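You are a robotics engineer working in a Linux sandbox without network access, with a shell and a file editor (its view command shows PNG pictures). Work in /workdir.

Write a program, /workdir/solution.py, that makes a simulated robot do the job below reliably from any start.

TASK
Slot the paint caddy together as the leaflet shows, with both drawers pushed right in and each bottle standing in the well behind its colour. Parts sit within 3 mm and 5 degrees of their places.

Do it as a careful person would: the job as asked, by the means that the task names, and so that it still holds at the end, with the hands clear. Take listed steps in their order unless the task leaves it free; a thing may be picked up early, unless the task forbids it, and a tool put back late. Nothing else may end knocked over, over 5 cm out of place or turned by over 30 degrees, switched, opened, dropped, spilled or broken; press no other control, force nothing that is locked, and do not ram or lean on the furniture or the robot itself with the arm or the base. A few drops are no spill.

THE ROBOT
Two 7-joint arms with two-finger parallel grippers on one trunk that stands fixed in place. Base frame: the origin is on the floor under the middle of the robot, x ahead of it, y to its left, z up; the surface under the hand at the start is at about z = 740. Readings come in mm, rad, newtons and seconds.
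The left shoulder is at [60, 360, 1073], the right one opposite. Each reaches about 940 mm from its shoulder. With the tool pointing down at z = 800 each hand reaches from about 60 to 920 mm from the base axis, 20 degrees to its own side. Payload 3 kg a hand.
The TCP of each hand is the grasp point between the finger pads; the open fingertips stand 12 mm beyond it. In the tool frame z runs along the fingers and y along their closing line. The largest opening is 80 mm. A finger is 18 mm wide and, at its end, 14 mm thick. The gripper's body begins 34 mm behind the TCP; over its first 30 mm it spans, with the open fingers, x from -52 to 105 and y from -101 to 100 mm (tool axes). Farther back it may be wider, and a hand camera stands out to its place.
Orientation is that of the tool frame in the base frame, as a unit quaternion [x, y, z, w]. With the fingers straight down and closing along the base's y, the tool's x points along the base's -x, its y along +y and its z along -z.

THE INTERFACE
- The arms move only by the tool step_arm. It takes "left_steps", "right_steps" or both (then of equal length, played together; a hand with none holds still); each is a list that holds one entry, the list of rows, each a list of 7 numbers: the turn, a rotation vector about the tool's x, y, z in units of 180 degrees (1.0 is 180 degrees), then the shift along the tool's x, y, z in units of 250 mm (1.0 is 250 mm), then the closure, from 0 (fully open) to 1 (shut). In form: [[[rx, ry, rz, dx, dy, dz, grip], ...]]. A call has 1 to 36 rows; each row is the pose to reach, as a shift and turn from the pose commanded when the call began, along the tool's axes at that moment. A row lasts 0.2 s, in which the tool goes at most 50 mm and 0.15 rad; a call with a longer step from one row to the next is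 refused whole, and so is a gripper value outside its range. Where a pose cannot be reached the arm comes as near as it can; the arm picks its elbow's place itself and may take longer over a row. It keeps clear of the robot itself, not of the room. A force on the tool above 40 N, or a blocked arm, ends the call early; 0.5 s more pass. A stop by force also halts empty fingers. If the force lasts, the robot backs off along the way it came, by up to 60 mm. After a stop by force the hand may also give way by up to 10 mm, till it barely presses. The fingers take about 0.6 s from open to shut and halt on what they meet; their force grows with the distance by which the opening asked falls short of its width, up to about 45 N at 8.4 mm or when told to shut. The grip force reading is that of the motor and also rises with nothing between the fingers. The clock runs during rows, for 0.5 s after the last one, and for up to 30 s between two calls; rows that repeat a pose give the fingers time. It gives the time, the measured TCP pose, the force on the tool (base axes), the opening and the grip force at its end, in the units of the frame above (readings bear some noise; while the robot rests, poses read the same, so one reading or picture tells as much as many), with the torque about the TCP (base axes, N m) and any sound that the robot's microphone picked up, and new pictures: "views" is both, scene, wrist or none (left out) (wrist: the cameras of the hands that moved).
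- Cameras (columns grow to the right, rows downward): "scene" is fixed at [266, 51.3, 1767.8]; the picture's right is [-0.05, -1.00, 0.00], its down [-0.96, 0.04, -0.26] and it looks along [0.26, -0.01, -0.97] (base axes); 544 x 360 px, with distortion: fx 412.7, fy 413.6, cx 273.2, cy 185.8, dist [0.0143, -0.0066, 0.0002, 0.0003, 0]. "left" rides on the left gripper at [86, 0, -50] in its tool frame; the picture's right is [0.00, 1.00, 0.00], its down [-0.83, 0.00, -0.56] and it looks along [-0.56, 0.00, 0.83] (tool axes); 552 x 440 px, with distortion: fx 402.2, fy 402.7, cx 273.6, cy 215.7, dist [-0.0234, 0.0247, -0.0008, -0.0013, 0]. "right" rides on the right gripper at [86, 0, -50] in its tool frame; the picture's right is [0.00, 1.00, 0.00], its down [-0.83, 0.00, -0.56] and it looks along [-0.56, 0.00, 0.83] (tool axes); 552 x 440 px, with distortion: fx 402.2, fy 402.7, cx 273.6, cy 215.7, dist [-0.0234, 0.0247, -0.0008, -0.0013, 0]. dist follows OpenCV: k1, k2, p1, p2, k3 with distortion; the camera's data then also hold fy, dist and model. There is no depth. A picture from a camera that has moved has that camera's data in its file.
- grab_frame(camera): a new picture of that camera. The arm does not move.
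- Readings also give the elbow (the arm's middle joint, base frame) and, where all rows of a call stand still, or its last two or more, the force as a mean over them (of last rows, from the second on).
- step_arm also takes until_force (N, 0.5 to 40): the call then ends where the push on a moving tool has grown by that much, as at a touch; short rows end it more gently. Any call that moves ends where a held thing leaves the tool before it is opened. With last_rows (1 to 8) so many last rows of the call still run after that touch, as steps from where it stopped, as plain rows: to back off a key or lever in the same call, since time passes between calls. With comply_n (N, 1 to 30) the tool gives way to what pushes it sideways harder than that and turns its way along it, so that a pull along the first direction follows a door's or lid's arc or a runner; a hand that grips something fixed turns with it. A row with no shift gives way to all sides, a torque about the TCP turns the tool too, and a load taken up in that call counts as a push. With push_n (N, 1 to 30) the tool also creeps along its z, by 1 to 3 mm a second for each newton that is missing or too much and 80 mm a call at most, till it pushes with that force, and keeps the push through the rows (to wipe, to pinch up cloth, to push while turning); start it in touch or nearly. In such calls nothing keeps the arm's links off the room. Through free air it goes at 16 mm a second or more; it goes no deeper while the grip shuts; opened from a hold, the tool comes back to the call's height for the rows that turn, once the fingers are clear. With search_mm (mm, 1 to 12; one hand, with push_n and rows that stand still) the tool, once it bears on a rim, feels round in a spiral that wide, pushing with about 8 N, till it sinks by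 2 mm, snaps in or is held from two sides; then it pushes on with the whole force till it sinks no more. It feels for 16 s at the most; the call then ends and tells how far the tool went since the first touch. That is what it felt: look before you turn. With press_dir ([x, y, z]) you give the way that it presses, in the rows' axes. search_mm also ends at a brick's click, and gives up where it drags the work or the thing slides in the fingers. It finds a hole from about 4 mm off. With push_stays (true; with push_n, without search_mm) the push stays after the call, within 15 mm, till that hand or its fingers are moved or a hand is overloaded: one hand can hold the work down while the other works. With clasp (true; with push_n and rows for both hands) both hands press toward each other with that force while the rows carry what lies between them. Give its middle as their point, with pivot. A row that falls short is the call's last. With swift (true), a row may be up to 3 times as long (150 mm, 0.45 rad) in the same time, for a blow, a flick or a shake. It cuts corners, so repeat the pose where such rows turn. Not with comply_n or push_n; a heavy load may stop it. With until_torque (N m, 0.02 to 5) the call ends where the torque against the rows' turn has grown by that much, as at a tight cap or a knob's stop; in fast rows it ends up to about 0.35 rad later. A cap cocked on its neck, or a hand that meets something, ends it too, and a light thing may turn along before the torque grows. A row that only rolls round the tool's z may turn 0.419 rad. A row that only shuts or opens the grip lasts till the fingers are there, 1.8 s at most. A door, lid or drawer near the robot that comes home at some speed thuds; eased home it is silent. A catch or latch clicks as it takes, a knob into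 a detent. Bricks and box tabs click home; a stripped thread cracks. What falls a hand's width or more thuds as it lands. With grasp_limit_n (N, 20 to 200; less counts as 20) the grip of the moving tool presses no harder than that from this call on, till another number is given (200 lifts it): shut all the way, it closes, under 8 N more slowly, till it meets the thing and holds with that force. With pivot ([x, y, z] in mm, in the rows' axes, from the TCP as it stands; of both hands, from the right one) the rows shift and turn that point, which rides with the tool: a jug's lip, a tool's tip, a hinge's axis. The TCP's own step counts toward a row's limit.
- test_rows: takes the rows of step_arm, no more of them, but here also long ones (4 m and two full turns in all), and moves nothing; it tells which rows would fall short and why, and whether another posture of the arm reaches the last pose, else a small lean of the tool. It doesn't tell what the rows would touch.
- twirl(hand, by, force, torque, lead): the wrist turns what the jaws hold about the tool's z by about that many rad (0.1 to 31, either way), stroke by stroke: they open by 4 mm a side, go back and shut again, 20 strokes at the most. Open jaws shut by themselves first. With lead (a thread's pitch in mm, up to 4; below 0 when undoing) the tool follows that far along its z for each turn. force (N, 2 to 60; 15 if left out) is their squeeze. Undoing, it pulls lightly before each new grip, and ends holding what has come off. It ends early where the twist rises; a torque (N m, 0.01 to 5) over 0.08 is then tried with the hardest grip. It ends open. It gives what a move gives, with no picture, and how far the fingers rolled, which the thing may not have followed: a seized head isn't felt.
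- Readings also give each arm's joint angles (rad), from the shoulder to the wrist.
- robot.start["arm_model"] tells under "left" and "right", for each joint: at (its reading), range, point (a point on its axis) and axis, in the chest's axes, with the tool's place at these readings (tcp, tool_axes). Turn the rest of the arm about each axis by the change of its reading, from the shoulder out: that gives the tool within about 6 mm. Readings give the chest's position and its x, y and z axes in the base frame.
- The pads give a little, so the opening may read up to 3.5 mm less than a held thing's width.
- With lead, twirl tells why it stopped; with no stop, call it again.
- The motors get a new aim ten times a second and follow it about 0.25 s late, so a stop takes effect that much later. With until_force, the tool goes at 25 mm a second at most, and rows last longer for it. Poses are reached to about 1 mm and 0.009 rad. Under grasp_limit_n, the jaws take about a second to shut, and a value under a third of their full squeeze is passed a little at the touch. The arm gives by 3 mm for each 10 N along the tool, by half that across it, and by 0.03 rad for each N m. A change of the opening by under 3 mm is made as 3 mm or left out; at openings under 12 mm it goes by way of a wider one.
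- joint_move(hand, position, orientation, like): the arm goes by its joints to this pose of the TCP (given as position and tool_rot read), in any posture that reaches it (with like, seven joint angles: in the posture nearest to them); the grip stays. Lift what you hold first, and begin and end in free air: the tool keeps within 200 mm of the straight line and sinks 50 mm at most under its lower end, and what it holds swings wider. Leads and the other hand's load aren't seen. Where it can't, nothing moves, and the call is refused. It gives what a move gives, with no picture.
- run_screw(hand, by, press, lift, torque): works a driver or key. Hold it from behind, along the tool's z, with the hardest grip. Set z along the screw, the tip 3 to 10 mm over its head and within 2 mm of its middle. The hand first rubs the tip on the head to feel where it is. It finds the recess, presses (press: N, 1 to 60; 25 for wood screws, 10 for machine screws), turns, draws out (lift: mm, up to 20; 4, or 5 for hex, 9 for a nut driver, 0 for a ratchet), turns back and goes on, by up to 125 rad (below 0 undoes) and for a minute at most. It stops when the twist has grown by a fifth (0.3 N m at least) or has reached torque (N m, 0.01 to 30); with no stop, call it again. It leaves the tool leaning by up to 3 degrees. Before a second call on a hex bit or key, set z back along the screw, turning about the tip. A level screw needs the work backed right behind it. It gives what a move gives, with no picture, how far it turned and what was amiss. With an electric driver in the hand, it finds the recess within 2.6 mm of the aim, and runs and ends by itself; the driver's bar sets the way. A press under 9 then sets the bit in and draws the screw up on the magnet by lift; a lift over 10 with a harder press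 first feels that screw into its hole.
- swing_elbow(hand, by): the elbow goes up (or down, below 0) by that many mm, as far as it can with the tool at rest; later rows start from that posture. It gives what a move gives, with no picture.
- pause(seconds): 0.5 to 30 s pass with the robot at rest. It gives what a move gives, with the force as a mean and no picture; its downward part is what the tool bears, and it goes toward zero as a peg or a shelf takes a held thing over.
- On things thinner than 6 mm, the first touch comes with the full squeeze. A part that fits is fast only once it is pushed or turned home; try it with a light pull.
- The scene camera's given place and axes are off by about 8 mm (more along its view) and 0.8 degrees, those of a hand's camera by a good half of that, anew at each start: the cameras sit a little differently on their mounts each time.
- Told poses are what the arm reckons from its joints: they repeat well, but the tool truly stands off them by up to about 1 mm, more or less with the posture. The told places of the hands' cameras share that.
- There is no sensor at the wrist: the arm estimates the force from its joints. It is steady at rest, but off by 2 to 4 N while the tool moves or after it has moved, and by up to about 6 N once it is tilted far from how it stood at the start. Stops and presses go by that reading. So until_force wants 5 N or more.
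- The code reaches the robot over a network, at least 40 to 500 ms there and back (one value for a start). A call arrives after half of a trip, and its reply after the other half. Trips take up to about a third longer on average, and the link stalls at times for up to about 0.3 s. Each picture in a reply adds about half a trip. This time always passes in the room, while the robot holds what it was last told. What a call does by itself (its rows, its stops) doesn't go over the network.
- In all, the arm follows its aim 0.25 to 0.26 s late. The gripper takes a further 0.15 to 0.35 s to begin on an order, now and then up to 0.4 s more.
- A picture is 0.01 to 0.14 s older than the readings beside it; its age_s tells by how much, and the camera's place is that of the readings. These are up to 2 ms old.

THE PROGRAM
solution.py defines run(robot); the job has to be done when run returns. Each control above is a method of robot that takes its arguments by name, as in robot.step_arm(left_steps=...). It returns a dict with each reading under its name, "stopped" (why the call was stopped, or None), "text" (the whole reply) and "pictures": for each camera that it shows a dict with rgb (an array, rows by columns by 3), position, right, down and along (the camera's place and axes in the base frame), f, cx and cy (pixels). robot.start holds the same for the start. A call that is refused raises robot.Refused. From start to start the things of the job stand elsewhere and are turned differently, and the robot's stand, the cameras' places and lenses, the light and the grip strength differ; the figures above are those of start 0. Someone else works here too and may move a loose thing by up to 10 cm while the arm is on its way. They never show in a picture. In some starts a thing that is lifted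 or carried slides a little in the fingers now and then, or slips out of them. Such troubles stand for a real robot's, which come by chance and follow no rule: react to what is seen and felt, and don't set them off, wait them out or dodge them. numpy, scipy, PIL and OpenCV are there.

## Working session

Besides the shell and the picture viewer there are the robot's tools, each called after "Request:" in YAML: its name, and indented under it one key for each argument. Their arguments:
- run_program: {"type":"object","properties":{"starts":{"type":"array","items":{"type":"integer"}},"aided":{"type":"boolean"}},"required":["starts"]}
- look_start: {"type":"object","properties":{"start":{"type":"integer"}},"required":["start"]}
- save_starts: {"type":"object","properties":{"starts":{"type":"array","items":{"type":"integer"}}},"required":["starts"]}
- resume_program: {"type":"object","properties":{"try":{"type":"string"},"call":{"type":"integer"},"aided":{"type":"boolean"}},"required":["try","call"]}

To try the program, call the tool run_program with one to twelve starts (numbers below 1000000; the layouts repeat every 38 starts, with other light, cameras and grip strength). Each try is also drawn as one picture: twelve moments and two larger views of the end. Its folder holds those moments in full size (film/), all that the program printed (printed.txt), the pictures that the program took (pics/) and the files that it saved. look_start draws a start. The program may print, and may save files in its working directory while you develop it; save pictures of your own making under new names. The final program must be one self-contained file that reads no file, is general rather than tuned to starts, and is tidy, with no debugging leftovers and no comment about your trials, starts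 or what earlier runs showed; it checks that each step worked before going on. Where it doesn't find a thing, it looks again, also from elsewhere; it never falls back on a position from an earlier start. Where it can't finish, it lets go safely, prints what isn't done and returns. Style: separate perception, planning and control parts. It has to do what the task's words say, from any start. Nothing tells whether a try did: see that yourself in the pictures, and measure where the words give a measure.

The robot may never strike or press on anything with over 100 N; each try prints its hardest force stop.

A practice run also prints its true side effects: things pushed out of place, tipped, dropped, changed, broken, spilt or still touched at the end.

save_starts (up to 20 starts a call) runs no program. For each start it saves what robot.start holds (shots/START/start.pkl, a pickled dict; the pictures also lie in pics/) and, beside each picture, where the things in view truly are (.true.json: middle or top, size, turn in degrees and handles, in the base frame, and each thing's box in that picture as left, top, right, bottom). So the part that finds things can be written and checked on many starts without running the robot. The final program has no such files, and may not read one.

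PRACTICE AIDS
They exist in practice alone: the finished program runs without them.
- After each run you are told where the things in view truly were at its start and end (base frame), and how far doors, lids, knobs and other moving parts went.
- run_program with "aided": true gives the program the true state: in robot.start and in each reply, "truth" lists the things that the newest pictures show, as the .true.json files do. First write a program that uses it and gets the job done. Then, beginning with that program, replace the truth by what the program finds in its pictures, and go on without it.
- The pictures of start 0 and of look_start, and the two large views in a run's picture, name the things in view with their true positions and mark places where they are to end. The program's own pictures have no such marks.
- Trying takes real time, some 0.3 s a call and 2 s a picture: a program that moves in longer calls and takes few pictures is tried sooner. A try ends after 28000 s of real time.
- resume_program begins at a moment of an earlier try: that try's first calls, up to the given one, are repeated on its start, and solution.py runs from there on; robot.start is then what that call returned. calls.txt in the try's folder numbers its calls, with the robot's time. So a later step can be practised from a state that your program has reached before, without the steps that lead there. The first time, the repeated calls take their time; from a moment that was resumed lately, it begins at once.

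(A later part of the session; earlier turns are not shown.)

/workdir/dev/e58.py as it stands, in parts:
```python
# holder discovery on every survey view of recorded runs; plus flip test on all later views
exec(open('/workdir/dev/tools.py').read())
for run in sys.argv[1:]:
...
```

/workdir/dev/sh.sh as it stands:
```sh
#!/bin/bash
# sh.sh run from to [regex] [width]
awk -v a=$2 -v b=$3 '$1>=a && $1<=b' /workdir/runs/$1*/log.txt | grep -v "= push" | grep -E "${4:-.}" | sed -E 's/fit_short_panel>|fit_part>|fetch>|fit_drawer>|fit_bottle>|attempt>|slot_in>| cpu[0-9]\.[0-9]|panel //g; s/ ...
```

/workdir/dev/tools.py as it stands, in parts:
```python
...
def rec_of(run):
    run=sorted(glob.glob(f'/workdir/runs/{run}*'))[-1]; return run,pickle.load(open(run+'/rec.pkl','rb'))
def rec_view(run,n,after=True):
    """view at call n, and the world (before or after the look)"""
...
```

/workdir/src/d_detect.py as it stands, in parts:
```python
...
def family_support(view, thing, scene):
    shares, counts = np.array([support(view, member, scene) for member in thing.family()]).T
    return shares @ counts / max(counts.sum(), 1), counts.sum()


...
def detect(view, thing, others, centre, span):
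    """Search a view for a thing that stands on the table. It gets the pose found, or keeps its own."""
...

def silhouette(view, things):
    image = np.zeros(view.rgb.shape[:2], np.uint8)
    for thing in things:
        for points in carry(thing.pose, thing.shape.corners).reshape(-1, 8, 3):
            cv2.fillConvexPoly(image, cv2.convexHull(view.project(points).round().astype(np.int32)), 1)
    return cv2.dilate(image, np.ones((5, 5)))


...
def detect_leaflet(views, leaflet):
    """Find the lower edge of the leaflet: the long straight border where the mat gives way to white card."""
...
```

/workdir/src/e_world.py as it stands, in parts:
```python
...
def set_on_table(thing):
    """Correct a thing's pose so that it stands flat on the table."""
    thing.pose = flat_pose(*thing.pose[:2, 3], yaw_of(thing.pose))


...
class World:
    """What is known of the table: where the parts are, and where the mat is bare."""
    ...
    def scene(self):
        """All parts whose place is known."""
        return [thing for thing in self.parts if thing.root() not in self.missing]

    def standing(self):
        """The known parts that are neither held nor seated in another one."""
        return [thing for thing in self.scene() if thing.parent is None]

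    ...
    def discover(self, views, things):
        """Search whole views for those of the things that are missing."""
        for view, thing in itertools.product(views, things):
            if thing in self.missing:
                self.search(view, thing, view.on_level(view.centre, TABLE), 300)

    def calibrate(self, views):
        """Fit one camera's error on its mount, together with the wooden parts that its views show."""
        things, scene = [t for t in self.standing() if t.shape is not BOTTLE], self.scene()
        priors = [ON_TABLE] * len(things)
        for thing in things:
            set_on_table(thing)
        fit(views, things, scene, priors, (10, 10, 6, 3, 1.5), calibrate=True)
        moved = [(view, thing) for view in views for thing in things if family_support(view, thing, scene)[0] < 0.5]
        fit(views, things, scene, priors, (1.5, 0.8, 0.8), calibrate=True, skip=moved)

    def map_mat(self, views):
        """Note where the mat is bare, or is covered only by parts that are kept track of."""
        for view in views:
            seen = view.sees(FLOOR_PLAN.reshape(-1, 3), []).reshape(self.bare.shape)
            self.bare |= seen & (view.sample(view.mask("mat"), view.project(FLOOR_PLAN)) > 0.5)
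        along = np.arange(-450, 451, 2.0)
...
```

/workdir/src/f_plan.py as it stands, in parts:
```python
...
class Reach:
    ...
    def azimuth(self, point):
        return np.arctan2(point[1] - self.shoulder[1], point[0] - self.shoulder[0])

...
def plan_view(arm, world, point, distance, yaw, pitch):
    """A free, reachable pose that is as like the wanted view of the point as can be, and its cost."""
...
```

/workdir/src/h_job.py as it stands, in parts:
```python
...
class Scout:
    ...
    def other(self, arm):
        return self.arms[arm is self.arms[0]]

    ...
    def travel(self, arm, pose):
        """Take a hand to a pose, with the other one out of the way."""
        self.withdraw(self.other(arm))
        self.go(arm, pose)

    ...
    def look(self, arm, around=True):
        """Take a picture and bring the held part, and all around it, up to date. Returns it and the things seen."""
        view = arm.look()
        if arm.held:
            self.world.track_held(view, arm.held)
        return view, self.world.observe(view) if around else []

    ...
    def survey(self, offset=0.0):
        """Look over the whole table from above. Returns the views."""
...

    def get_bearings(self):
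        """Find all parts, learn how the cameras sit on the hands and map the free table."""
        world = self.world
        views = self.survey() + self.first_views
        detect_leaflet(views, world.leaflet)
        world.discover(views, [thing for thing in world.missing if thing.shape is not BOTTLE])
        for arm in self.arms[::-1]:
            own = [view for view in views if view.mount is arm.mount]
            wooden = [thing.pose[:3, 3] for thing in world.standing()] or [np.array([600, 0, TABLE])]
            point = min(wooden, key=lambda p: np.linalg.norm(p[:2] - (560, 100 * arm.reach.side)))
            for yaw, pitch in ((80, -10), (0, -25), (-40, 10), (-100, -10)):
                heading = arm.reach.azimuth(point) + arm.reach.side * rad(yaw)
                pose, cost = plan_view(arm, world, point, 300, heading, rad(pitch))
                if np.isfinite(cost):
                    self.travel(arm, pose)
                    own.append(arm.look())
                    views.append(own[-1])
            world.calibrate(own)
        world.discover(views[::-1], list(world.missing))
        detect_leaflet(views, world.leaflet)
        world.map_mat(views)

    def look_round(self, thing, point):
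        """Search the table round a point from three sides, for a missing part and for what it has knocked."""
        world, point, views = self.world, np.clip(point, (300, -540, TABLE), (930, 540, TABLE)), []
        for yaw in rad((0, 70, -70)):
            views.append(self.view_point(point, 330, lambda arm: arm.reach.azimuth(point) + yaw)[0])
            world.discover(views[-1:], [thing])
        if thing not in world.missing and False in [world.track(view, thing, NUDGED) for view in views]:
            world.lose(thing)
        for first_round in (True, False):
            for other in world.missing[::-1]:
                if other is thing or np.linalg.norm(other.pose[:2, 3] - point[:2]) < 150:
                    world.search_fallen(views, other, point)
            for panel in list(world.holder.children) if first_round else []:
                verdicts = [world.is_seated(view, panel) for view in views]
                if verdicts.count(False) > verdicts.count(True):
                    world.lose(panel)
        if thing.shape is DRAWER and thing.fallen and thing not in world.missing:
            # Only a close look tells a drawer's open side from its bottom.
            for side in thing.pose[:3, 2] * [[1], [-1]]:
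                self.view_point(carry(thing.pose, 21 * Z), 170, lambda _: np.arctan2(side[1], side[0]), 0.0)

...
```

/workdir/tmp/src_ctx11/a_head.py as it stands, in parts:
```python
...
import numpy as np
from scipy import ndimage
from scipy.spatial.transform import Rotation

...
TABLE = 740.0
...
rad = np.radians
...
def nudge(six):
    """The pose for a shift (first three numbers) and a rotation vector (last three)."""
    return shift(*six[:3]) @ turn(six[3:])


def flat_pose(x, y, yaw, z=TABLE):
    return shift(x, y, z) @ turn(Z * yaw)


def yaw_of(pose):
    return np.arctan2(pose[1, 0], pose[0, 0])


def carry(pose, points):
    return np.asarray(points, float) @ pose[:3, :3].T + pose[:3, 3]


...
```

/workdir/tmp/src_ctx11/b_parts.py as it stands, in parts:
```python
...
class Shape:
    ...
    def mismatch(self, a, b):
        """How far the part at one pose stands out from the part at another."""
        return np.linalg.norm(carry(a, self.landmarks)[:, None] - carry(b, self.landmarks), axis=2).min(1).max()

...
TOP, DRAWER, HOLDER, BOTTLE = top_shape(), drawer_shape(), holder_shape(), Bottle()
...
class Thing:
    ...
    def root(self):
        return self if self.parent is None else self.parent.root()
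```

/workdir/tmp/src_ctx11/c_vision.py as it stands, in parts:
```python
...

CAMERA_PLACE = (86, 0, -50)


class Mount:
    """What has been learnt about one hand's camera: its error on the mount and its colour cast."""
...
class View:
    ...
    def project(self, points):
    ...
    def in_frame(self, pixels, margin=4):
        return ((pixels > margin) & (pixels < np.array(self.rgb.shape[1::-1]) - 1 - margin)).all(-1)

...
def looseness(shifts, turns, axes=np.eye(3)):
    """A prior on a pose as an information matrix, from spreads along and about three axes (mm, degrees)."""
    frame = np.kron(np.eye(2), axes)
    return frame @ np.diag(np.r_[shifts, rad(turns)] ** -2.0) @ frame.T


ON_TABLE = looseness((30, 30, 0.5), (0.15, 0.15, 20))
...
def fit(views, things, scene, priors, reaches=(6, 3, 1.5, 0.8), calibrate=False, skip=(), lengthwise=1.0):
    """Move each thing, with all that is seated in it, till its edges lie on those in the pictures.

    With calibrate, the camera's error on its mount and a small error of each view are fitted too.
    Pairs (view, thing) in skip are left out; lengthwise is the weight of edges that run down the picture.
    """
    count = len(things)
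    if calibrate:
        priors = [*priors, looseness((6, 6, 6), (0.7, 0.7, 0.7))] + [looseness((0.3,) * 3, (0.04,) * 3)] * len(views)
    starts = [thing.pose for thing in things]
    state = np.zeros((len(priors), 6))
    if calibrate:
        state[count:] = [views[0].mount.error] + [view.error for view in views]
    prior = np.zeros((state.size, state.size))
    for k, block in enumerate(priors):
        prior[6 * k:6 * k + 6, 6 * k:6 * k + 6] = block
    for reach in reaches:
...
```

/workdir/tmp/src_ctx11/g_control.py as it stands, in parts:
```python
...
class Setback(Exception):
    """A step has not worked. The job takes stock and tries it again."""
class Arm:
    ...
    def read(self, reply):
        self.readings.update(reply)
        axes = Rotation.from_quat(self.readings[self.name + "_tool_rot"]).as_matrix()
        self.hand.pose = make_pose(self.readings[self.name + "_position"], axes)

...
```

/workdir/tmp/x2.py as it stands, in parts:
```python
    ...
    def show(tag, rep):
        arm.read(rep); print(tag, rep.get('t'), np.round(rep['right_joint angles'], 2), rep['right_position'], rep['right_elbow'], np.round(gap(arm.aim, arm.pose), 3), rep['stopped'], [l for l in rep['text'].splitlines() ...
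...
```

```bash
cd /workdir && bash dev/sh.sh 045_start113 33 150 . 190 | grep -v CONFIRM | head -130
```

```text
 33 55.3 MOUNT right [-1.05 5.63 0.43] [-0.13 0.56 0.11]
 33 55.3 MOUNT left [-11.88 1.17 -2.14] [ 0.4 0.15 -0.21]
 33 55.3 AT holder [557.3 107.21 739.06] -79.0
 33 55.3 AT top [ 723.27 -292.62 740.96] 92.0
 33 55.3 AT base [ 740.85 -103.35 739.98] -79.3
 33 55.3 AT drawer [ 587.29 -321.04 740.67] 90.5
 33 55.3 AT drawer [ 471.43 -272.92 740.2 ] -70.9
 33 55.3 AT red bottle [ 462.56 -161.62 740.01] -1.3
 33 55.3 AT green bottle [526.54 -79.67 740.11] -1.2
 33 55.3 AT blue bottle [ 561.74 -218.29 740.04] -0.4
 33 55.3 LEAF [ 829.05 -165. ] [-204. 218.]
 33 55.3 ===== bring_holder_near
 33 55.3 ===== fit_part
 33 55.3 PICK short 0.3 r w6 lean 0>0 tcp [ 0. 0. 14.]
 34 59.0 r pick>grip>set_opening 2 [760.3, -153.4, 950.4] F [0, 0, 0] w 23.8
 35 61.6 r grip>travel>go>move 10 [495.9, 95.8, 856.1] F [-1, 0, 0] w 23.8
 36 61.6 r LOOK pick>grip>expect holder:1.7/0.3 
 37 62.9 r pick>grip>move 2 [496.2, 96.5, 842.0] F [0, 0, 0] w 23.8
 38 66.3 r pick>grip>feel 14 [496.1, 96.7, 791.3] F [1, 0, 0] w 23.8
 39 66.3 r LOOK pick>grip holder:0.6/0.2 
 40 68.1 r pick>grip>close_on>set_opening 2 [496.0, 96.6, 791.4] F [1, 0, 0] w 5.6
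 41 69.3 r pick>move 3 [496.0, 96.8, 803.4] F [1, 0, -1] w 5.6
 42 70.9 r pick>lift>move 5 [496.0, 96.2, 888.3] F [-1, 0, -2] w 5.6
 43 75.0 r hover>travel>go>move 17 [736.4, -104.8, 888.4] F [0, 1, 0] w 5.6
 44 75.0 r LOOK hover top:2.5/0.1 base:0.3/0.1 HELD short d=[ 0.21 -0.09 -0.5 ] r=[ 0.07 -0.4 -0.13] sup=[ 0.98 64. ] 
 45 77.8 r line_up>move 10 [736.9, -103.5, 803.5] F [0, 0, 0] w 5.6
 46 77.8 r LOOK line_up base:0.3/0.0 HELD short d=[0.1 0.04 0.08] r=[-0.27 0.06 -0.08] sup=[ 1. 64.] 
 47 79.4 r feel 4 [736.8, -103.8, 791.0] F [0, 0, 0] w 5.6
 48 80.6 r let_go>set_opening 2 [736.8, -103.8, 790.4] F [0, 0, 0] w 17.5
 49 82.0 r lift>move 4 [737.1, -104.2, 857.0] F [0, 1, -1] w 17.5
 50 82.0 r LOOK slot_in base:0.5/0.1 
 50 82.0 ===== site_base
 50 82.0 ===== park
 50 82.0 PICK green bottle 0.7 l w24 lean 0>0 tcp [ 0. 0. 49.]
 51 84.2 l park>pick>grip>set_opening 2 [400.2, 479.9, 1079.6] F [-1, -1, 0] w 47.9
 52 87.6 r travel>withdraw>go>move 14 [399.7, -479.4, 1080.4] F [0, 0, 1] w 17.5
 53 89.0 r grip>travel>withdraw>unwind joint_move [399.7, -479.9, 1080.0] F [0, 1, 1] w 17.5
 54 92.7 l grip>travel>go>move 15 [526.6, -79.9, 856.6] F [1, -1, 2] w 47.9
 55 92.7 l LOOK park>pick>grip>expect blue bottle:2.9/0.1 green bottle:23.1/11.3 missing ['holder', 'top', 'red bottle']
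 55 92.7 SETBACK clear_way>park>pick>grip the green bottle has been moved
 55 92.7 ===== recover
 56 94.8 l find_missing>look_round>view_point>set_opening 2 [526.7, -79.7, 856.6] F [1, -1, 2] w 80.1
 57 96.8 l view_point>travel>go>move 7 [524.6, 126.0, 981.7] F [0, -2, 2] w 80.1
 58 96.8 l LOOK take_stock>find_missing>look_round>view_point base:0.8/0.0 holder:FOUND[561. 96.] green bottle:6.8/10.5 missing ['top', 'red bottle']
 59 98.5 l view_point>travel>go>raise_elbow swing_elbow [524.5, 126.0, 981.4] F [0, -2, 2] w 80.1
 59 98.5 TEXT left hand out of reach, approached as far as the arm can: row 1 [0.047, 0.182, 0.435, 2.056, -0.075, 1.185, 0.056]
 60 101.5 l view_point>travel>go>move 12 [530.2, 83.0, 981.3] F [1, -1, 2] w 80.1
 61 101.5 l LOOK take_stock>find_missing>look_round>view_point holder:0.2/180.0 base:4.5/0.3 green bottle:13.8/1.7 missing ['top', 'red bottle']
 62 106.9 l view_point>travel>go>move 22 [562.6, 146.1, 981.0] F [2, -2, 3] w 80.1
 63 106.9 l LOOK take_stock>find_missing>look_round>view_point holder:13.8/180.0 missing ['top', 'red bottle', 'green bottle']
 63 106.9 SPACE holder MISSING [548.29 102.09 739.3 ] tilt 0.0
 63 106.9 SPACE holder MISSING [548.29 102.09 739.3 ] tilt 0.0
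 64 109.9 r find_missing>look_round>view_point>set_opening 2 [399.8, -480.1, 1079.6] F [0, 0, -1] w 79.8
 65 110.8 l travel>withdraw>go>raise_elbow swing_elbow [562.5, 146.1, 981.0] F [2, -2, 3] w 80.1
 65 110.8 TEXT left hand out of reach, approached as far as the arm can: row 1 [0.037, 0.164, 0.445, 2.11, -0.375, 1.009, -0.984]
 66 114.4 l travel>withdraw>go>move 15 [400.0, 480.3, 1080.4] F [1, -1, 0] w 80.1
 67 117.5 r view_point>travel>go>move 9 [689.0, -297.5, 982.6] F [0, 1, 0] w 79.8
 68 117.5 r LOOK take_stock>find_missing>look_round>view_point base:5.8/0.3 drawer:1.4/0.1 top:FOUND[ 725. -293.] missing ['red bottle', 'green bottle', 'holder']
 69 121.8 r view_point>travel>go>move 12 [716.4, -329.5, 982.2] F [1, 1, 0] w 79.8
 70 121.8 r LOOK take_stock>find_missing>look_round>view_point top:0.7/0.0 base:0.6/0.2 drawer:0.4/0.0 blue bottle:14.7/3.7 missing ['red bottle', 'green bottle', 'holder']
 71 127.3 r view_point>travel>go>move 22 [710.1, -258.8, 981.7] F [0, 1, 0] w 79.8
 72 127.3 r LOOK take_stock>find_missing>look_round>view_point top:0.6/0.1 base:0.4/0.0 drawer:0.2/0.0 missing ['red bottle', 'green bottle', 'holder', 'blue bottle']
 73 131.2 r view_point>travel>go>move 15 [429.3, -178.3, 981.1] F [1, 0, 0] w 79.8
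 74 131.2 r LOOK take_stock>find_missing>look_round>view_point base:0.8/0.1 drawer:0.8/0.1 red bottle:FOUND[ 463. -161.] green bottle:FOUND[537. -79.] blue bottle:FOUND[ 553. -209.] drawer:1
 75 134.9 r view_point>travel>go>move 12 [466.8, -198.8, 982.0] F [0, 0, 0] w 79.8
 76 134.9 r LOOK take_stock>find_missing>look_round>view_point drawer:0.6/0.1 drawer:0.9/0.1 red bottle:0.5/0.0 green bottle:0.5/0.0 blue bottle:0.3/0.1 missing ['holder']
 77 140.2 r view_point>travel>go>move 22 [435.9, -136.4, 981.2] F [-1, -1, 0] w 79.8
 78 140.2 r LOOK take_stock>find_missing>look_round>view_point top:0.6/0.1 base:0.3/0.2 drawer:0.8/0.1 drawer:0.6/0.2 red bottle:0.6/0.0 green bottle:0.5/0.0 blue bottle:0.6/0.0 missing ['ho
 79 143.1 r survey>travel>go>move 9 [440.1, -269.9, 1065.4] F [0, 1, 0] w 79.8
 81 145.4 r survey>travel>go>move 7 [689.8, -269.3, 1064.7] F [0, 0, 1] w 79.8
 83 149.9 r survey>travel>go>move 16 [690.0, 0.2, 1064.6] F [0, 1, 0] w 79.8
 85 154.0 r travel>withdraw>go>move 14 [399.5, -479.1, 1079.7] F [2, 2, 0] w 79.8
 86 155.9 l survey>travel>go>move 6 [440.0, 289.6, 1065.5] F [0, -2, 0] w 80.1
 88 157.0 l survey>travel>go>raise_elbow swing_elbow [440.0, 289.9, 1065.5] F [0, -2, 0] w 80.1
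 88 157.0 TEXT left hand out of reach, approached as far as the arm can: row 1 [-0.276, -0.291, 0.405, 2.33, 0.143, 1.431, 0.054]
 89 159.0 l survey>travel>go>move 7 [690.9, 289.9, 1064.0] F [-1, -1, 1] w 80.1
 91 160.1 l survey>travel>go>raise_elbow swing_elbow [690.6, 289.7, 1064.4] F [-1, -1, 1] w 80.1
 91 160.1 TEXT left hand out of reach, approached as far as the arm can: row 1 [-0.229, 0.483, 0.431, 1.417, -0.148, 1.543, 0.209]
 92 162.8 l survey>travel>go>move 10 [439.2, 19.8, 1064.9] F [0, 1, 2] w 80.1
 94 167.1 l view_point>travel>go>raise_elbow swing_elbow [439.4, 20.0, 1064.8] F [0, 1, 2] w 80.1
 94 167.1 TEXT left hand out of reach, approached as far as the arm can: row 1 [0.007, 0.066, 0.66, 1.988, 0.176, 1.377, 0.611]
 95 168.9 l view_point>travel>go>move 6 [531.9, 116.0, 981.6] F [1, -1, 1] w 80.1
 96 168.9 l LOOK take_stock>find_missing>look_round>view_point holder:4.9/0.2 base:1.9/0.1 green bottle:4.7/0.1 
 97 170.1 l view_point>travel>go>raise_elbow swing_elbow [531.7, 115.7, 981.9] F [1, -2, 1] w 80.1
 97 170.1 TEXT left hand out of reach, approached as far as the arm can: row 1 [-0.063, 0.232, 0.571, 2.009, -0.126, 1.208, 0.093]
 98 173.1 l view_point>travel>go>move 12 [536.7, 73.0, 982.0] F [0, -1, 0] w 80.1
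 99 173.1 l LOOK take_stock>find_missing>look_round>view_point base:4.2/0.1 holder:13.6/0.4 green bottle:13.3/3.4 
 100 174.9 l view_point>travel>go>raise_elbow swing_elbow [536.7, 73.1, 982.0] F [0, -1, 0] w 80.1
 100 174.9 TEXT left hand out of reach, approached as far as the arm can: row 1 [0.003, 0.199, 0.489, 2.075, 0.188, 0.988, 1.122]
 101 179.9 l view_point>travel>go>move 22 [569.6, 135.8, 981.7] F [1, -1, 1] w 80.1
 102 179.9 l LOOK take_stock>find_missing>look_round>view_point holder:22.8/0.5 missing ['base', 'green bottle']
 102 179.9 SPACE holder MISSING [547.95 102.1 739.46] tilt 0.0
 102 179.9 SPACE holder MISSING [547.95 102.1 739.46] tilt 0.0
 103 182.1 l travel>withdraw>go>raise_elbow swing_elbow [569.7, 135.8, 981.7] F [1, -1, 1] w 80.1
 103 182.1 TEXT left hand out of reach, approached as far as the arm can: row 1 [-0.134, 0.218, 0.642, 2.065, -0.435, 1.04, -0.951]
 104 185.9 l travel>withdraw>go>move 16 [400.2, 480.1, 1080.0] F [1, -3, 1] w 80.1
 105 187.8 l survey>travel>withdraw>unwind joint_move [399.8, 479.6, 1080.1] F [1, -2, 2] w 80.1
 106 189.4 r survey>travel>go>move 4 [440.6, -369.1, 1065.0] F [0, 0, 0] w 79.8
 108 191.8 r survey>travel>go>move 7 [690.6, -370.1, 1064.9] F [1, 0, -1] w 79.8
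 110 194.1 r survey>travel>go>move 8 [690.0, -100.0, 1065.2] F [1, -2, 0] w 79.8
 112 197.6 r travel>withdraw>go>move 12 [400.0, -479.9, 1079.8] F [0, 1, 0] w 79.8
 113 199.8 l survey>travel>go>move 8 [440.5, 189.7, 1063.9] F [2, 1, 0] w 80.1
 115 202.0 l survey>travel>go>move 7 [691.0, 191.3, 1064.6] F [0, -2, 0] w 80.1
 117 204.9 l survey>travel>go>move 10 [441.1, -79.4, 1064.0] F [0, -2, 1] w 80.1
 119 210.3 l view_point>travel>go>move 8 [659.1, -47.5, 963.1] F [0, -2, 0] w 80.1
 120 210.3 l LOOK take_stock>find_missing>look_round>view_point green bottle:0.6/0.0 missing ['blue bottle']
 121 214.5 l travel>withdraw>go>move 15 [398.9, 480.5, 1079.1] F [0, -3, 0] w 80.1
 122 215.4 l view_point>travel>withdraw>unwind joint_move [399.9, 479.9, 1080.1] F [1, -2, 0] w 80.1
 123 219.0 r view_point>travel>go>move 15 [740.9, -141.1, 981.1] F [0, -1, -1] w 79.8
 124 219.0 r LOOK take_stock>find_missing>look_round>view_point top:1.0/0.0 base:1.5/0.1 missing ['blue bottle', 'green bottle']
 125 224.3 r view_point>travel>go>move 22 [715.9, -76.4, 981.4] F [0, 0, 1] w 79.8
 126 224.3 r LOOK take_stock>find_missing>look_round>view_point top:1.1/0.0 base:0.7/0.0 missing ['blue bottle', 'green bottle']
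 127 228.1 r view_point>travel>go>move 10 [717.8, -294.3, 981.0] F [0, 0, 1] w 79.8
 128 228.1 r LOOK take_stock>find_missing>look_round>view_point top:0.5/0.0 base:0.6/0.1 missing ['blue bottle', 'green bottle', 'back panel']
 129 231.3 r view_point>travel>go>move 12 [746.4, -326.2, 981.5] F [1, 0, 0] w 79.8
 130 231.3 r LOOK take_stock>find_missing>look_round>view_point top:0.6/0.1 base:0.2/0.0 missing ['blue bottle', 'green bottle', 'back panel', 'drawer']
 131 236.8 r view_point>travel>go>move 22 [738.4, -256.5, 981.6] F [0, 1, 0] w 79.8
 132 236.8 r LOOK take_stock>find_missing>look_round>view_point top:0.7/0.1 base:0.2/0.1 missing ['blue bottle', 'green bottle', 'back panel', 'drawer']
 132 236.8 SPACE green bottle MISSING [545.19 -88.53 740. ] tilt 0.0
 132 236.8 SPACE green bottle MISSING [545.19 -88.53 740. ] tilt 0.0
 133 250.1 r view_point>travel>go>move 18 [536.6, 72.7, 980.8] F [1, -1, -1] w 79.8
 134 250.1 r LOOK take_stock>find_missing>look_round>view_point base:1.3/0.2 missing ['blue bottle', 'green bottle', 'back panel', 'drawer', 'holder']
 135 254.4 r view_point>travel>go>move 12 [578.3, 63.2, 981.8] F [-1, -1, -1] w 79.8
 136 254.4 r LOOK take_stock>find_missing>look_round>view_point holder:FOUND[558. 108.] missing ['blue bottle', 'green bottle', 'back panel', 'drawer']
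 137 260.0 r view_point>travel>go>move 22 [531.1, 115.4, 981.7] F [0, 1, 2] w 79.8
 138 260.0 r LOOK take_stock>find_missing>look_round>view_point holder:0.9/0.2 base:0.3/0.1 missing ['blue bottle', 'green bottle', 'back panel', 'drawer']
 138 260.0 SPACE back holder [620.01 119.25 776.78] tilt 0.0
 139 266.1 r view_point>travel>go>move 9 [657.2, -118.8, 921.1] F [-1, 1, 0] w 79.8
 140 266.1 r LOOK review>view_front>view_point top:1.1/0.0 base:0.6/0.1 missing ['blue bottle', 'green bottle', 'drawer']
 140 266.1 ===== site_base
```

```bash
cd /workdir && grep -h MOUNT runs/04[0-5]*/log.txt runs/037*/log.txt | sed 's/[][]/ /g' | awk '{print $5,$6,$7,$8,$9,$10}' | python -c "
import numpy as np,sys
a=np.loadtxt(sys.stdin); np.set_printoptions(precision=2,suppress=True); print(len(a),a.mean(0),a.std(0),np.abs(a).max(0))"
cat > dev/e59.py <<'EOF'
# replay get_bearings' perception on recorded views
exec(open('/workdir/dev/tools.py').read())
def first_views(path,mounts):
    out=[]
    for h in ('right','left'):
        f=f'{path}/pics/000_{h}.png'
        if not os.path.exists(f): return []
    return out
def replay(name):
    path,rec=rec_of(name); mounts={'left':Mount(),'right':Mount()}; views=[]
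    for r in rec['views']:
        if r[12] is not None: break
        v,_=rec_view(name,r[2],False); v.mount=mounts[v.hand]; views.append(v)
    w=World(); w.discover(views[:6],[t for t in w.missing if t.shape is not BOTTLE]); t0=time.process_time(); q=[]
    for h in ('left','right'):
        own=[v for v in views if v.hand==h]
        ok=w.calibrate(own)
        s=[family_support(v,t,w.scene()) for v in own for t in w.standing()]
        s=[a for a,c in s if c>50]; q.append(f'{h} {mounts[h].error[:3].round(1)} {np.degrees(mounts[h].error[3:]).round(2)} n{len(s)} min {min(s):.2f} med {np.median(s):.2f} {ok}')
    print(name,*q,f'cpu {time.process_time()-t0:.1f}',flush=True)
    rec_of.cache_clear()
for run in sys.argv[1:]:
    for path in sorted(glob.glob(f'/workdir/runs/{run}*')): replay(os.path.basename(path))
EOF
(python dev/e59.py 045 044 > tmp/cal_a.txt 2>&1 &) ; python dev/e59.py 042 041 > tmp/cal_b.txt 2>&1; sleep 5; cat tmp/cal_a.txt tmp/cal_b.txt
```

```text
140 [ 0.03  0.05 -0.12 -0.03  0.03 -0.01] [3.05 2.51 4.42 0.29 0.25 0.3 ] [11.88  6.35 14.42  0.8   0.6   1.17]
045_start113 left [-0.8  1.9 -2.2] [ 0.32  0.3  -0.02] n12 min 0.04 med 0.15 None right [-0.9  4.8  1.3] [-0.19  0.56  0.11] n19 min 0.11 med 0.82 None cpu 1.7
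045_start121 left [ 3.8 -2.  -1.7] [0.11 0.18 0.23] n22 min 0.64 med 1.00 None right [-2.6  3.7 -0. ] [0.11 0.18 0.16] n27 min 0.84 med 1.00 None cpu 2.3
045_start122 left [ 1.8 -0.3 -3.8] [0.48 0.22 0.15] n14 min 0.79 med 0.90 None right [ 1.7 -2.2  3.5] [-0.08  0.05 -0.04] n19 min 0.85 med 1.00 None cpu 2.0
045_start123 left [-3.  -0.5 -5.9] [-0.09 -0.27  0.28] n19 min 0.73 med 1.00 None right [-2.  -0.7 -4.5] [0.28 0.29 0.15] n26 min 0.71 med 1.00 None cpu 2.2
045_start124 left [-1.5 -1.9 -2.4] [ 0.28  0.08 -0.01] n10 min 0.87 med 0.94 None right [-5.9  2.8 -2.7] [-0.2   0.13  0.13] n17 min 0.78 med 1.00 None cpu 1.9
045_start125 left [ 0.7 -2.   3.1] [0.19 0.26 0.53] n16 min 0.76 med 0.97 None right [ 0.2 -4.8 -3.2] [-0.09  0.11  0.58] n25 min 0.83 med 1.00 None cpu 2.7
045_start126 left [ 4.8  1.8 -1.6] [-0.14 -0.1  -0.52] n14 min 0.40 med 0.94 None right [-0.8  0.1 -4.3] [0.27 0.12 0.43] n23 min 0.18 med 0.99 None cpu 2.0
045_start127 left [-1.7 -1.4 -3.9] [-0.05  0.3   0.21] n24 min 0.78 med 1.00 None right [0.3 0.9 3.8] [ 0.34 -0.44  0.49] n25 min 0.85 med 1.00 None cpu 2.5
045_start128 left [ 3.9  5.6 -9.1] [-0.17 -0.06 -0.05] n13 min 0.29 med 0.96 None right [ -3.1   0.4 -11. ] [ 0.16 -0.08  0.33] n24 min 0.19 med 1.00 None cpu 2.1
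045_start129 left [-0.3  1.  -0.4] [-0.23 -0.02  0.04] n19 min 0.85 med 1.00 None right [-0.2  1.5  0.7] [ 0.82 -0.11 -0.1 ] n19 min 0.92 med 1.00 None cpu 1.8
045_start130 left [-1.7  2.3 -4.5] [-0.3  -0.17 -0.21] n13 min 0.78 med 0.90 None right [ 2.5 -1.8  4.2] [-0.35 -0.48  0.26] n24 min 0.93 med 1.00 None cpu 2.1
045_start131 left [ 1.8  0.4 -4.9] [ 0.13 -0.11 -0.12] n16 min 0.76 med 0.99 None right [ 2.6 -0.4  1.3] [-0.17 -0.12  0.02] n29 min 0.88 med 1.00 None cpu 2.6
044_start109 left [-3.5 -0.2 -5.7] [ 0.24  0.58 -0.34] n13 min 0.71 med 0.92 None right [ 0.5 -0.9  6. ] [-0.16  0.59 -0.12] n23 min 0.79 med 1.00 None cpu 2.3
044_start110 left [ 2.5  1.6 -3.3] [-0.04  0.31 -0.28] n15 min 0.83 med 0.98 None right [ 0.8  1.2 -0.1] [-0.27 -0.09  0.12] n23 min 0.84 med 1.00 None cpu 2.4
044_start111 left [-4.  -1.2 -0.2] [ 0.2   0.12 -0.17] n14 min 0.82 med 0.89 None right [ 0.1 -0.6 -1.2] [-0.13 -0.08  0.57] n25 min 0.86 med 1.00 None cpu 2.4
044_start112 left [4.3 2.3 1. ] [ 0.09  0.17 -0.45] n25 min 0.84 med 1.00 None right [-0.6 -0.6  3.3] [-0.27  0.21 -0.59] n27 min 0.81 med 1.00 None cpu 2.4
044_start113 left [-5.3  0.2 -3.1] [ 0.32  0.29 -0.  ] n12 min 0.04 med 0.13 None right [-0.6  5.   0.6] [-0.24  0.5   0.19] n19 min 0.74 med 1.00 None cpu 1.8
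044_start114 left [-1.5 -1.2 -0.9] [-0.21  0.3  -0.19] n22 min 0.70 med 1.00 None right [-2.2 -1.3 11.2] [-0.02 -0.09  0.29] n20 min 0.93 med 1.00 None cpu 2.1
044_start115 left [-2.6  0.5  2.9] [-0.11 -0.16  0.88] n15 min 0.25 med 0.89 None right [ 7.5 -0.6  0.2] [-0.16 -0.51  0.29] n20 min 0.34 med 1.00 None cpu 2.0
044_start116 left [-0.9 -1.1 -4.4] [ 0.12 -0.03  0.39] n20 min 0.82 med 1.00 None right [-0.7 -2.3 -0.2] [-0.37 -0.12 -0.25] n23 min 0.86 med 1.00 None cpu 2.3
044_start117 left [-0.  -0.3 -2.9] [-0.35  0.49  0.32] n11 min 0.74 med 0.96 None right [-2.6  2.7  0.9] [0.05 0.14 0.39] n27 min 0.87 med 1.00 None cpu 2.3
044_start118 left [ 2.2 -1.5  8.6] [ 0.4  -0.14  0.27] n27 min 0.71 med 1.00 None right [ 4.  -4.6 -1.4] [-0.15  0.05  0.09] n25 min 0.94 med 1.00 None cpu 2.6
044_start119 left [6.2 2.1 2.4] [ 0.4   0.1  -0.37] n17 min 0.30 med 0.90 None right [ 0.2 -1.6 -3.7] [ 0.3  -0.45 -0.04] n27 min 0.32 med 0.96 None cpu 2.7
044_start120 left [-3.   0.8  5.2] [-0.28  0.11 -0.34] n13 min 0.78 med 0.94 None right [-1.1  2.6 -3.8] [ 0.03 -0.   -0.22] n26 min 0.82 med 1.00 None cpu 2.3
042_start100 left [ 0.7 -0.2  0.3] [0.41 0.26 0.22] n16 min 0.79 med 0.86 None right [ 2.4  1.5 -2.4] [-0.39  0.47 -0.32] n27 min 0.80 med 1.00 None cpu 2.3
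042_start101 left [-4.   0.7  6.8] [-0.21 -0.08  0.02] n19 min 0.84 med 1.00 None right [0.5 0.4 5.5] [-0.14 -0.21  0.29] n21 min 0.93 med 1.00 None cpu 2.0
042_start102 left [ 4.9  2.8 -3.1] [ 0.02  0.1  -0.29] n22 min 0.18 med 0.99 None right [-0.4 -3.8 -6.1] [0.14 0.16 0.18] n20 min 0.92 med 1.00 None cpu 1.9
042_start103 left [-4.  -3.2  4.6] [ 0.36  0.48 -0.12] n24 min 0.17 med 0.87 None right [2.5 5.2 0.4] [-0.15 -0.32  0.09] n22 min 0.13 med 1.00 None cpu 2.1
042_start104 left [-0.1 -1.2 -2.4] [0.07 0.17 0.24] n25 min 0.70 med 1.00 None right [ 0.4 -3.   5.9] [ 0.12  0.12 -0.25] n26 min 0.87 med 1.00 None cpu 2.3
042_start105 left [5.4 0.2 0.2] [ 0.31 -0.14 -0.06] n24 min 0.77 med 1.00 None right [-0.3  2.1 -2.3] [0.08 0.44 0.05] n24 min 0.88 med 1.00 None cpu 2.2
042_start106 left [-1.5  1.2 -1.3] [ 0.01  0.18 -0.27] n12 min 0.77 med 0.91 None right [ 4.   0.3 -3.3] [ 0.16  0.26 -0.42] n28 min 0.80 med 1.00 None cpu 2.3
042_start107 left [-1.8  2.7 -4.7] [ 0.08 -0.26 -0.08] n21 min 0.50 med 1.00 None right [ 2.9 -3.   6.6] [0.14 0.09 0.14] n21 min 0.87 med 1.00 None cpu 2.2
042_start108 left [-6.4  4.8 -0.8] [ 0.61  0.16 -0.13] n11 min 0.82 med 0.84 None right [-0.3  2.5  9.5] [ 0.37  0.38 -0.26] n24 min 0.84 med 1.00 None cpu 2.1
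042_start88 left [-2.   2.4  2.1] [-0.26 -0.1  -0.06] n18 min 0.82 med 0.95 None right [ 4.5 -1.7  3.7] [-0.02 -0.17 -0.42] n33 min 0.83 med 1.00 None cpu 3.0
042_start96 left [5.5 2.  2.7] [-0.01  0.25  0.2 ] n17 min 0.70 med 1.00 None right [ 1.2 -0.4  2. ] [ 0.05 -0.07 -0.03] n17 min 0.83 med 1.00 None cpu 2.0
042_start99 left [4.1 0.6 0.6] [-0.28 -0.53 -0.31] n16 min 0.57 med 0.93 None right [-0.2  0.1 -7.4] [-0.26 -0.3  -0.29] n25 min 0.78 med 1.00 None cpu 2.3
041_start88 left [-1.9  2.5  2. ] [-0.24 -0.11 -0.02] n14 min 0.84 med 0.98 None right [ 4.4 -1.9  3.5] [-0.06 -0.19 -0.32] n23 min 0.83 med 1.00 None cpu 2.2
041_start89 left [-3.9 -3.3 -9.8] [-0.19  0.02 -0.18] n22 min 0.81 med 1.00 None right [-0.2  0.6 -3.5] [ 0.71 -0.04  0.1 ] n25 min 0.71 med 1.00 None cpu 2.7
041_start90 left [3.1 3.2 4.4] [-0.34  0.06 -0.52] n14 min 0.33 med 0.98 None right [ 5.3 -1.2 -5. ] [-0.35 -0.26 -0.2 ] n22 min 0.11 med 1.00 None cpu 2.1
041_start91 left [-1.6 -3.   3.1] [-0.04  0.19  0.03] n20 min 0.86 med 1.00 None right [-2.5 -1.4 -0.7] [0.43 0.18 0.04] n18 min 0.99 med 1.00 None cpu 1.6
041_start92 left [-1.7 -3.6  4. ] [ 0.04  0.17 -0.73] n12 min 0.80 med 0.89 None right [-0.1 -0.8 -5.7] [ 0.56 -0.06 -0.09] n25 min 0.82 med 1.00 None cpu 2.0
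041_start93 left [-2.6  1.6 14.4] [-0.53  0.28 -0.21] n16 min 0.72 med 0.89 None right [ 3.5 -4.4  2.1] [-0.03 -0.27 -0.13] n30 min 0.82 med 1.00 None cpu 2.4
041_start94 left [-5.7 -0.9 -1.9] [0.08 0.19 0.07] n19 min 0.69 med 1.00 None right [-1.6  0.4  3. ] [ 0.04 -0.28  0.22] n23 min 0.70 med 1.00 None cpu 2.3
041_start95 left [-5.7  3.4  3.5] [-0.1   0.21 -0.23] n13 min 0.84 med 1.00 None right [ 2.5 -2.4  4.2] [-0.3   0.16 -0.2 ] n27 min 0.93 med 1.00 None cpu 2.2
041_start96 left [5.8 2.3 2.9] [0.01 0.23 0.23] n17 min 0.75 med 1.00 None right [ 0.9 -0.3  2. ] [ 0.06 -0.06 -0.06] n17 min 0.83 med 1.00 None cpu 2.1
041_start97 left [-0.1  0.2 -1.2] [-0.43 -0.14 -0.07] n23 min 0.68 med 1.00 None right [-4.6 -0.1 -2.2] [-0.13  0.32 -0.32] n24 min 0.78 med 1.00 None cpu 2.1
041_start98 left [-0.5 -2.1 -2.4] [ 0.15  0.16 -0.21] n12 min 0.71 med 0.87 None right [5.1 0.6 8.3] [-0.42  0.43 -0.06] n26 min 0.79 med 1.00 None cpu 2.1
041_start99 left [4.  0.6 0.6] [-0.28 -0.54 -0.3 ] n16 min 0.57 med 0.94 None right [-0.3 -0.  -7.4] [-0.26 -0.29 -0.27] n24 min 0.77 med 1.00 None cpu 2.4
```

```bash
cd /workdir && sed -n 1,40p src/a_head.py && python - <<'EOF'
def sub(f,a,b):
    s=open(f).read(); assert s.count(a)==1,(f,a,s.count(a)); open(f,'w').write(s.replace(a,b))
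sub('src/a_head.py','from scipy import ndimage\n','from scipy import ndimage, optimize\n')
sub('src/c_vision.py','''CAMERA_PLACE = (86, 0, -50)
''','''CAMERA_PLACE = (86, 0, -50)
MOUNT_SPREAD = np.repeat((6, rad(0.7)), 3)
''')
sub('src/c_vision.py','''looseness((6, 6, 6), (0.7, 0.7, 0.7))]''','''np.diag(MOUNT_SPREAD ** -2)]''')
sub('src/d_detect.py','''def silhouette(view, things):
''','''def calibrate_roughly(views, things, scene):
    """Fit a camera's error on its mount, and the things' poses, to where each of its views by itself shows them.

    The views are in the order taken: where a thing has been moved meanwhile, only the later ones count.
    """
    mount, sightings = views[0].mount, []
    mount.error = np.zeros(6)
    for view, thing in itertools.product(views, things):
        centre, others = thing.pose[:3, 3], [other for other in scene if other.root() is not thing]
        if view.in_frame(view.project(centre), -40) and detect(view, thing, others, centre, 130):
            sightings.append((view, thing, thing.pose))
    sightings = [(view, thing, view.project(carry(pose, thing.shape.corners)))
                 for view, thing, pose in sightings if thing.shape.mismatch(pose, thing.pose) < 30]
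    starts = [(*thing.pose[:2, 3], np.degrees(yaw_of(thing.pose))) for thing in things]

    def errors(state):
        mount.error = state[:6] * MOUNT_SPREAD
        for thing, (x, y, yaw) in zip(things, starts + state[6:].reshape(-1, 3)):
            thing.pose = flat_pose(x, y, rad(yaw))
        misses = [view.project(carry(thing.pose, thing.shape.corners)) - pixels for view, thing, pixels in sightings]
        return np.concatenate([state[:6], state[6:] / 30, *map(np.ravel, misses)])

    errors(optimize.least_squares(errors, np.zeros(6 + 3 * len(things)), loss="soft_l1", max_nfev=40).x)


def silhouette(view, things):
''')
sub('src/e_world.py','''        """Fit one camera's error on its mount, together with the wooden parts that its views show."""
        things, scene = [t for t in self.standing() if t.shape is not BOTTLE], self.scene()
        priors = [ON_TABLE] * len(things)
        for thing in things:
            set_on_table(thing)
        fit(views, things, scene, priors, (10, 10, 6, 3, 1.5), calibrate=True)
        moved = [(view, thing) for view in views for thing in things if family_support(view, thing, scene)[0] < 0.5]
        fit(views, things, scene, priors, (1.5, 0.8, 0.8), calibrate=True, skip=moved)
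''','''        """Fit one camera's error on its mount, together with the wooden parts that its views show.

        Returns the views that bear the result out.
        """
        things, scene = [t for t in self.standing() if t.shape is not BOTTLE], self.scene()
        if not things:
            return []
        priors, pairs = [ON_TABLE] * len(things), list(itertools.product(views, things))
        calibrate_roughly(views, things, scene)
        fit(views, things, scene, priors, (5, 3, 1.5), calibrate=True)
        moved = [pair for pair in pairs if family_support(*pair, scene)[0] < 0.5]
        fit(views, things, scene, priors, (1.5, 0.8, 0.8), calibrate=True, skip=moved)
        return [pair[0] for pair in pairs if (np.array(family_support(*pair, scene)) > (0.7, 50)).all()]
''')
s=open('src/h_job.py').read()
a=s.index('    def get_bearings'); b=s.index('    def look_round')
s=s[:a]+'''    def calibrate(self, arm, views):
        """Add views of a wooden part from several sides, till they agree on how the camera sits on a hand."""
        world = self.world
        for _ in range(4):
            world.discover(views[::-1], [thing for thing in world.missing if thing.shape is not BOTTLE])
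            wooden = [thing.pose[:3, 3] for thing in world.standing()] or [np.array([600, 0, TABLE])]
            point = min(wooden, key=lambda p: np.linalg.norm(p[:2] - (560, 100 * arm.reach.side)))
            for yaw, pitch in ((80, -10), (0, -25), (-40, 10), (-100, -10)):
                heading = arm.reach.azimuth(point) + arm.reach.side * rad(yaw)
                pose, cost = plan_view(arm, world, point, 300, heading, rad(pitch))
                if np.isfinite(cost):
                    self.travel(arm, pose)
                    views.append(arm.look())
            own = [view for view in views if view.mount is arm.mount]
            if len(set(world.calibrate(own)) & set(own[-4:])) >= 3:
                return
        raise Setback(f"the views of the {arm.name} camera do not agree")

    def get_bearings(self):
        """Find all parts, learn how the cameras sit on the hands and map the free table."""
        world = self.world
        views = self.first_views + self.survey()
        detect_leaflet(views, world.leaflet)
        for arm in self.arms[::-1]:
            self.calibrate(arm, views)
        world.discover(views[::-1], list(world.missing))
        detect_leaflet(views, world.leaflet)
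        world.map_mat(views)

'''+s[b:]
open('src/h_job.py','w').write(s)
s=open('dev/e59.py').read()
s=s.replace("w.discover(views[:6],","w.discover(views[5::-1],").replace("ok=w.calibrate(own)","ok=len(set(w.calibrate(own))&set(own[-4:]))")
s=s.replace("v.mount=mounts[v.hand];","v.mount=mounts[v.hand]; v.told=v.told@nudge(extra[v.hand]);").replace("    path,rec=rec_of(name); mounts","    rng=np.random.default_rng(int(name.split('start')[1])); K=float(os.environ.get('K',0)); extra={h:K*rng.normal(size=6)*np.repeat((3,rad(.3)),3) for h in ('left','right')}\n    path,rec=rec_of(name); mounts")
s=s.replace("{mounts[h].error[:3].round(1)} {np.degrees(mounts[h].error[3:]).round(2)}","{(mounts[h].error+extra[h])[:3].round(1)} {np.degrees((mounts[h].error+extra[h])[3:]).round(2)}")
open('dev/e59.py','w').write(s)
EOF
(python dev/e59.py 045 > tmp/cal_a2.txt 2>&1 &) ; python dev/e59.py 044 > tmp/cal_b2.txt 2>&1; sleep 15; cat tmp/cal_a2.txt tmp/cal_b2.txt
```

```text
"""Assemble the paint caddy: panels, top, drawers and bottles, in the leaflet's order.

The file has five parts: geometry and part models, perception, planning, control and the job.
Lengths are in mm, angles in rad, and poses are 4 x 4 matrices in the robot's base frame.
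"""
import itertools
from collections import Counter
from dataclasses import dataclass, replace
from functools import partial

import cv2
import numpy as np
from scipy import ndimage
from scipy.spatial.transform import Rotation

# ======================================================================================
# Geometry
# ======================================================================================

TABLE = 740.0
X, Y, Z = np.eye(3)
rad = np.radians
inv = np.linalg.inv


def unit(v):
    v = np.asarray(v, float)
    return v / np.maximum(np.linalg.norm(v, axis=-1, keepdims=True), 1e-9)


def wrap(angle):
    return (angle + np.pi) % (2 * np.pi) - np.pi


def make_pose(position=(0, 0, 0), axes=None):
    pose = np.eye(4)
    pose[:3, 3] = position
    if axes is not None:
        pose[:3, :3] = axes
    return pose
045_start113 left [-1.8 -7.  -4.1] [0.17 0.13 0.19] n12 min 0.41 med 0.85 4 right [-0.7  5.   0.7] [-0.23  0.53  0.23] n19 min 0.82 med 1.00 4 cpu 11.9
045_start121 left [ 3.8 -2.  -1.7] [0.11 0.18 0.23] n22 min 0.64 med 1.00 4 right [-2.6  3.7 -0. ] [0.11 0.18 0.16] n27 min 0.84 med 1.00 4 cpu 13.3
045_start122 left [ 1.8 -0.3 -3.8] [0.48 0.22 0.15] n14 min 0.79 med 0.90 4 right [ 1.7 -2.2  3.5] [-0.08  0.05 -0.04] n19 min 0.85 med 1.00 4 cpu 9.7
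045_start123 left [-3.  -0.5 -5.9] [-0.09 -0.27  0.28] n19 min 0.73 med 1.00 4 right [-2.  -0.7 -4.5] [0.28 0.29 0.15] n26 min 0.71 med 1.00 4 cpu 10.4
045_start124 left [-1.5 -1.9 -2.4] [ 0.28  0.08 -0.01] n10 min 0.87 med 0.94 4 right [-5.9  2.8 -2.7] [-0.2   0.13  0.13] n17 min 0.78 med 1.00 4 cpu 10.0
045_start125 left [ 0.7 -2.   3. ] [0.19 0.27 0.53] n17 min 0.24 med 0.94 4 right [ 0.2 -4.8 -3.2] [-0.09  0.11  0.58] n25 min 0.83 med 1.00 4 cpu 13.9
045_start126 left [ 4.8  1.8 -1.5] [-0.14 -0.1  -0.52] n14 min 0.63 med 0.95 4 right [-0.8  0.  -4.5] [0.25 0.11 0.46] n23 min 0.79 med 1.00 4 cpu 11.8
045_start127 left [-1.7 -1.4 -3.9] [-0.05  0.3   0.21] n24 min 0.78 med 1.00 4 right [0.3 0.9 3.8] [ 0.34 -0.44  0.49] n25 min 0.85 med 1.00 4 cpu 13.1
045_start128 left [ 3.9  5.6 -8.8] [-0.15 -0.07 -0.01] n13 min 0.84 med 0.95 4 right [ -3.1   0.5 -11.1] [ 0.17 -0.09  0.32] n30 min 0.83 med 1.00 4 cpu 11.8
045_start129 left [-0.3  1.  -0.4] [-0.23 -0.02  0.04] n19 min 0.85 med 1.00 4 right [-0.2  1.5  0.7] [ 0.82 -0.11 -0.1 ] n19 min 0.92 med 1.00 4 cpu 9.7
045_start130 left [-1.7  2.3 -4.5] [-0.3  -0.17 -0.21] n13 min 0.78 med 0.90 4 right [ 2.5 -1.8  4.2] [-0.35 -0.48  0.26] n24 min 0.93 med 1.00 4 cpu 11.5
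045_start131 left [ 1.8  0.4 -4.9] [ 0.13 -0.11 -0.12] n16 min 0.76 med 0.99 4 right [ 2.6 -0.4  1.3] [-0.17 -0.12  0.02] n29 min 0.88 med 1.00 4 cpu 14.7
044_start109 left [-3.5 -0.2 -5.7] [ 0.24  0.58 -0.34] n13 min 0.71 med 0.92 4 right [ 0.5 -0.9  6. ] [-0.16  0.59 -0.12] n23 min 0.79 med 1.00 4 cpu 11.8
044_start110 left [ 2.5  1.6 -3.3] [-0.05  0.3  -0.28] n15 min 0.83 med 0.98 4 right [ 0.8  1.2 -0.1] [-0.27 -0.09  0.12] n23 min 0.84 med 1.00 4 cpu 11.9
044_start111 left [-4.  -1.2 -0.2] [ 0.2   0.12 -0.17] n14 min 0.82 med 0.89 4 right [ 0.1 -0.6 -1.2] [-0.13 -0.08  0.57] n25 min 0.86 med 1.00 4 cpu 12.4
044_start112 left [4.3 2.3 1. ] [ 0.09  0.17 -0.45] n25 min 0.84 med 1.00 4 right [-0.6 -0.6  3.3] [-0.27  0.21 -0.59] n27 min 0.81 med 1.00 4 cpu 12.7
044_start113 left [-1.8 -6.8 -4.4] [0.19 0.13 0.16] n12 min 0.44 med 0.85 4 right [-0.7  5.   0.6] [-0.24  0.54  0.2 ] n19 min 0.74 med 1.00 4 cpu 11.5
044_start114 left [-1.5 -1.2 -0.9] [-0.21  0.3  -0.19] n22 min 0.70 med 1.00 4 right [-2.2 -1.3 11.2] [-0.02 -0.09  0.29] n20 min 0.93 med 1.00 4 cpu 9.0
044_start115 left [-2.6  0.5  3.2] [-0.1  -0.15  0.87] n15 min 0.80 med 0.91 4 right [ 7.4 -0.4  0. ] [-0.14 -0.5   0.26] n23 min 0.88 med 1.00 4 cpu 10.3
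044_start116 left [-0.9 -1.1 -4.4] [ 0.12 -0.03  0.39] n20 min 0.82 med 1.00 4 right [-0.7 -2.3 -0.2] [-0.37 -0.12 -0.25] n23 min 0.86 med 1.00 4 cpu 12.0
044_start117 left [-0.  -0.3 -2.9] [-0.35  0.49  0.32] n11 min 0.74 med 0.96 4 right [-2.6  2.7  0.9] [0.05 0.14 0.39] n27 min 0.87 med 1.00 4 cpu 13.4
044_start118 left [ 2.2 -1.5  8.6] [ 0.4  -0.14  0.27] n27 min 0.71 med 1.00 4 right [ 4.  -4.6 -1.4] [-0.15  0.05  0.09] n25 min 0.94 med 1.00 4 cpu 14.2
044_start119 left [6.2 1.9 2.7] [ 0.39  0.1  -0.36] n17 min 0.81 med 0.93 4 right [ 0.3 -1.5 -3.7] [ 0.31 -0.47 -0.04] n27 min 0.81 med 1.00 4 cpu 14.6
044_start120 left [-3.   0.8  5.2] [-0.28  0.11 -0.34] n13 min 0.78 med 0.94 4 right [-1.1  2.7 -3.9] [ 0.04  0.01 -0.23] n28 min 0.14 med 0.84 4 cpu 12.5
```

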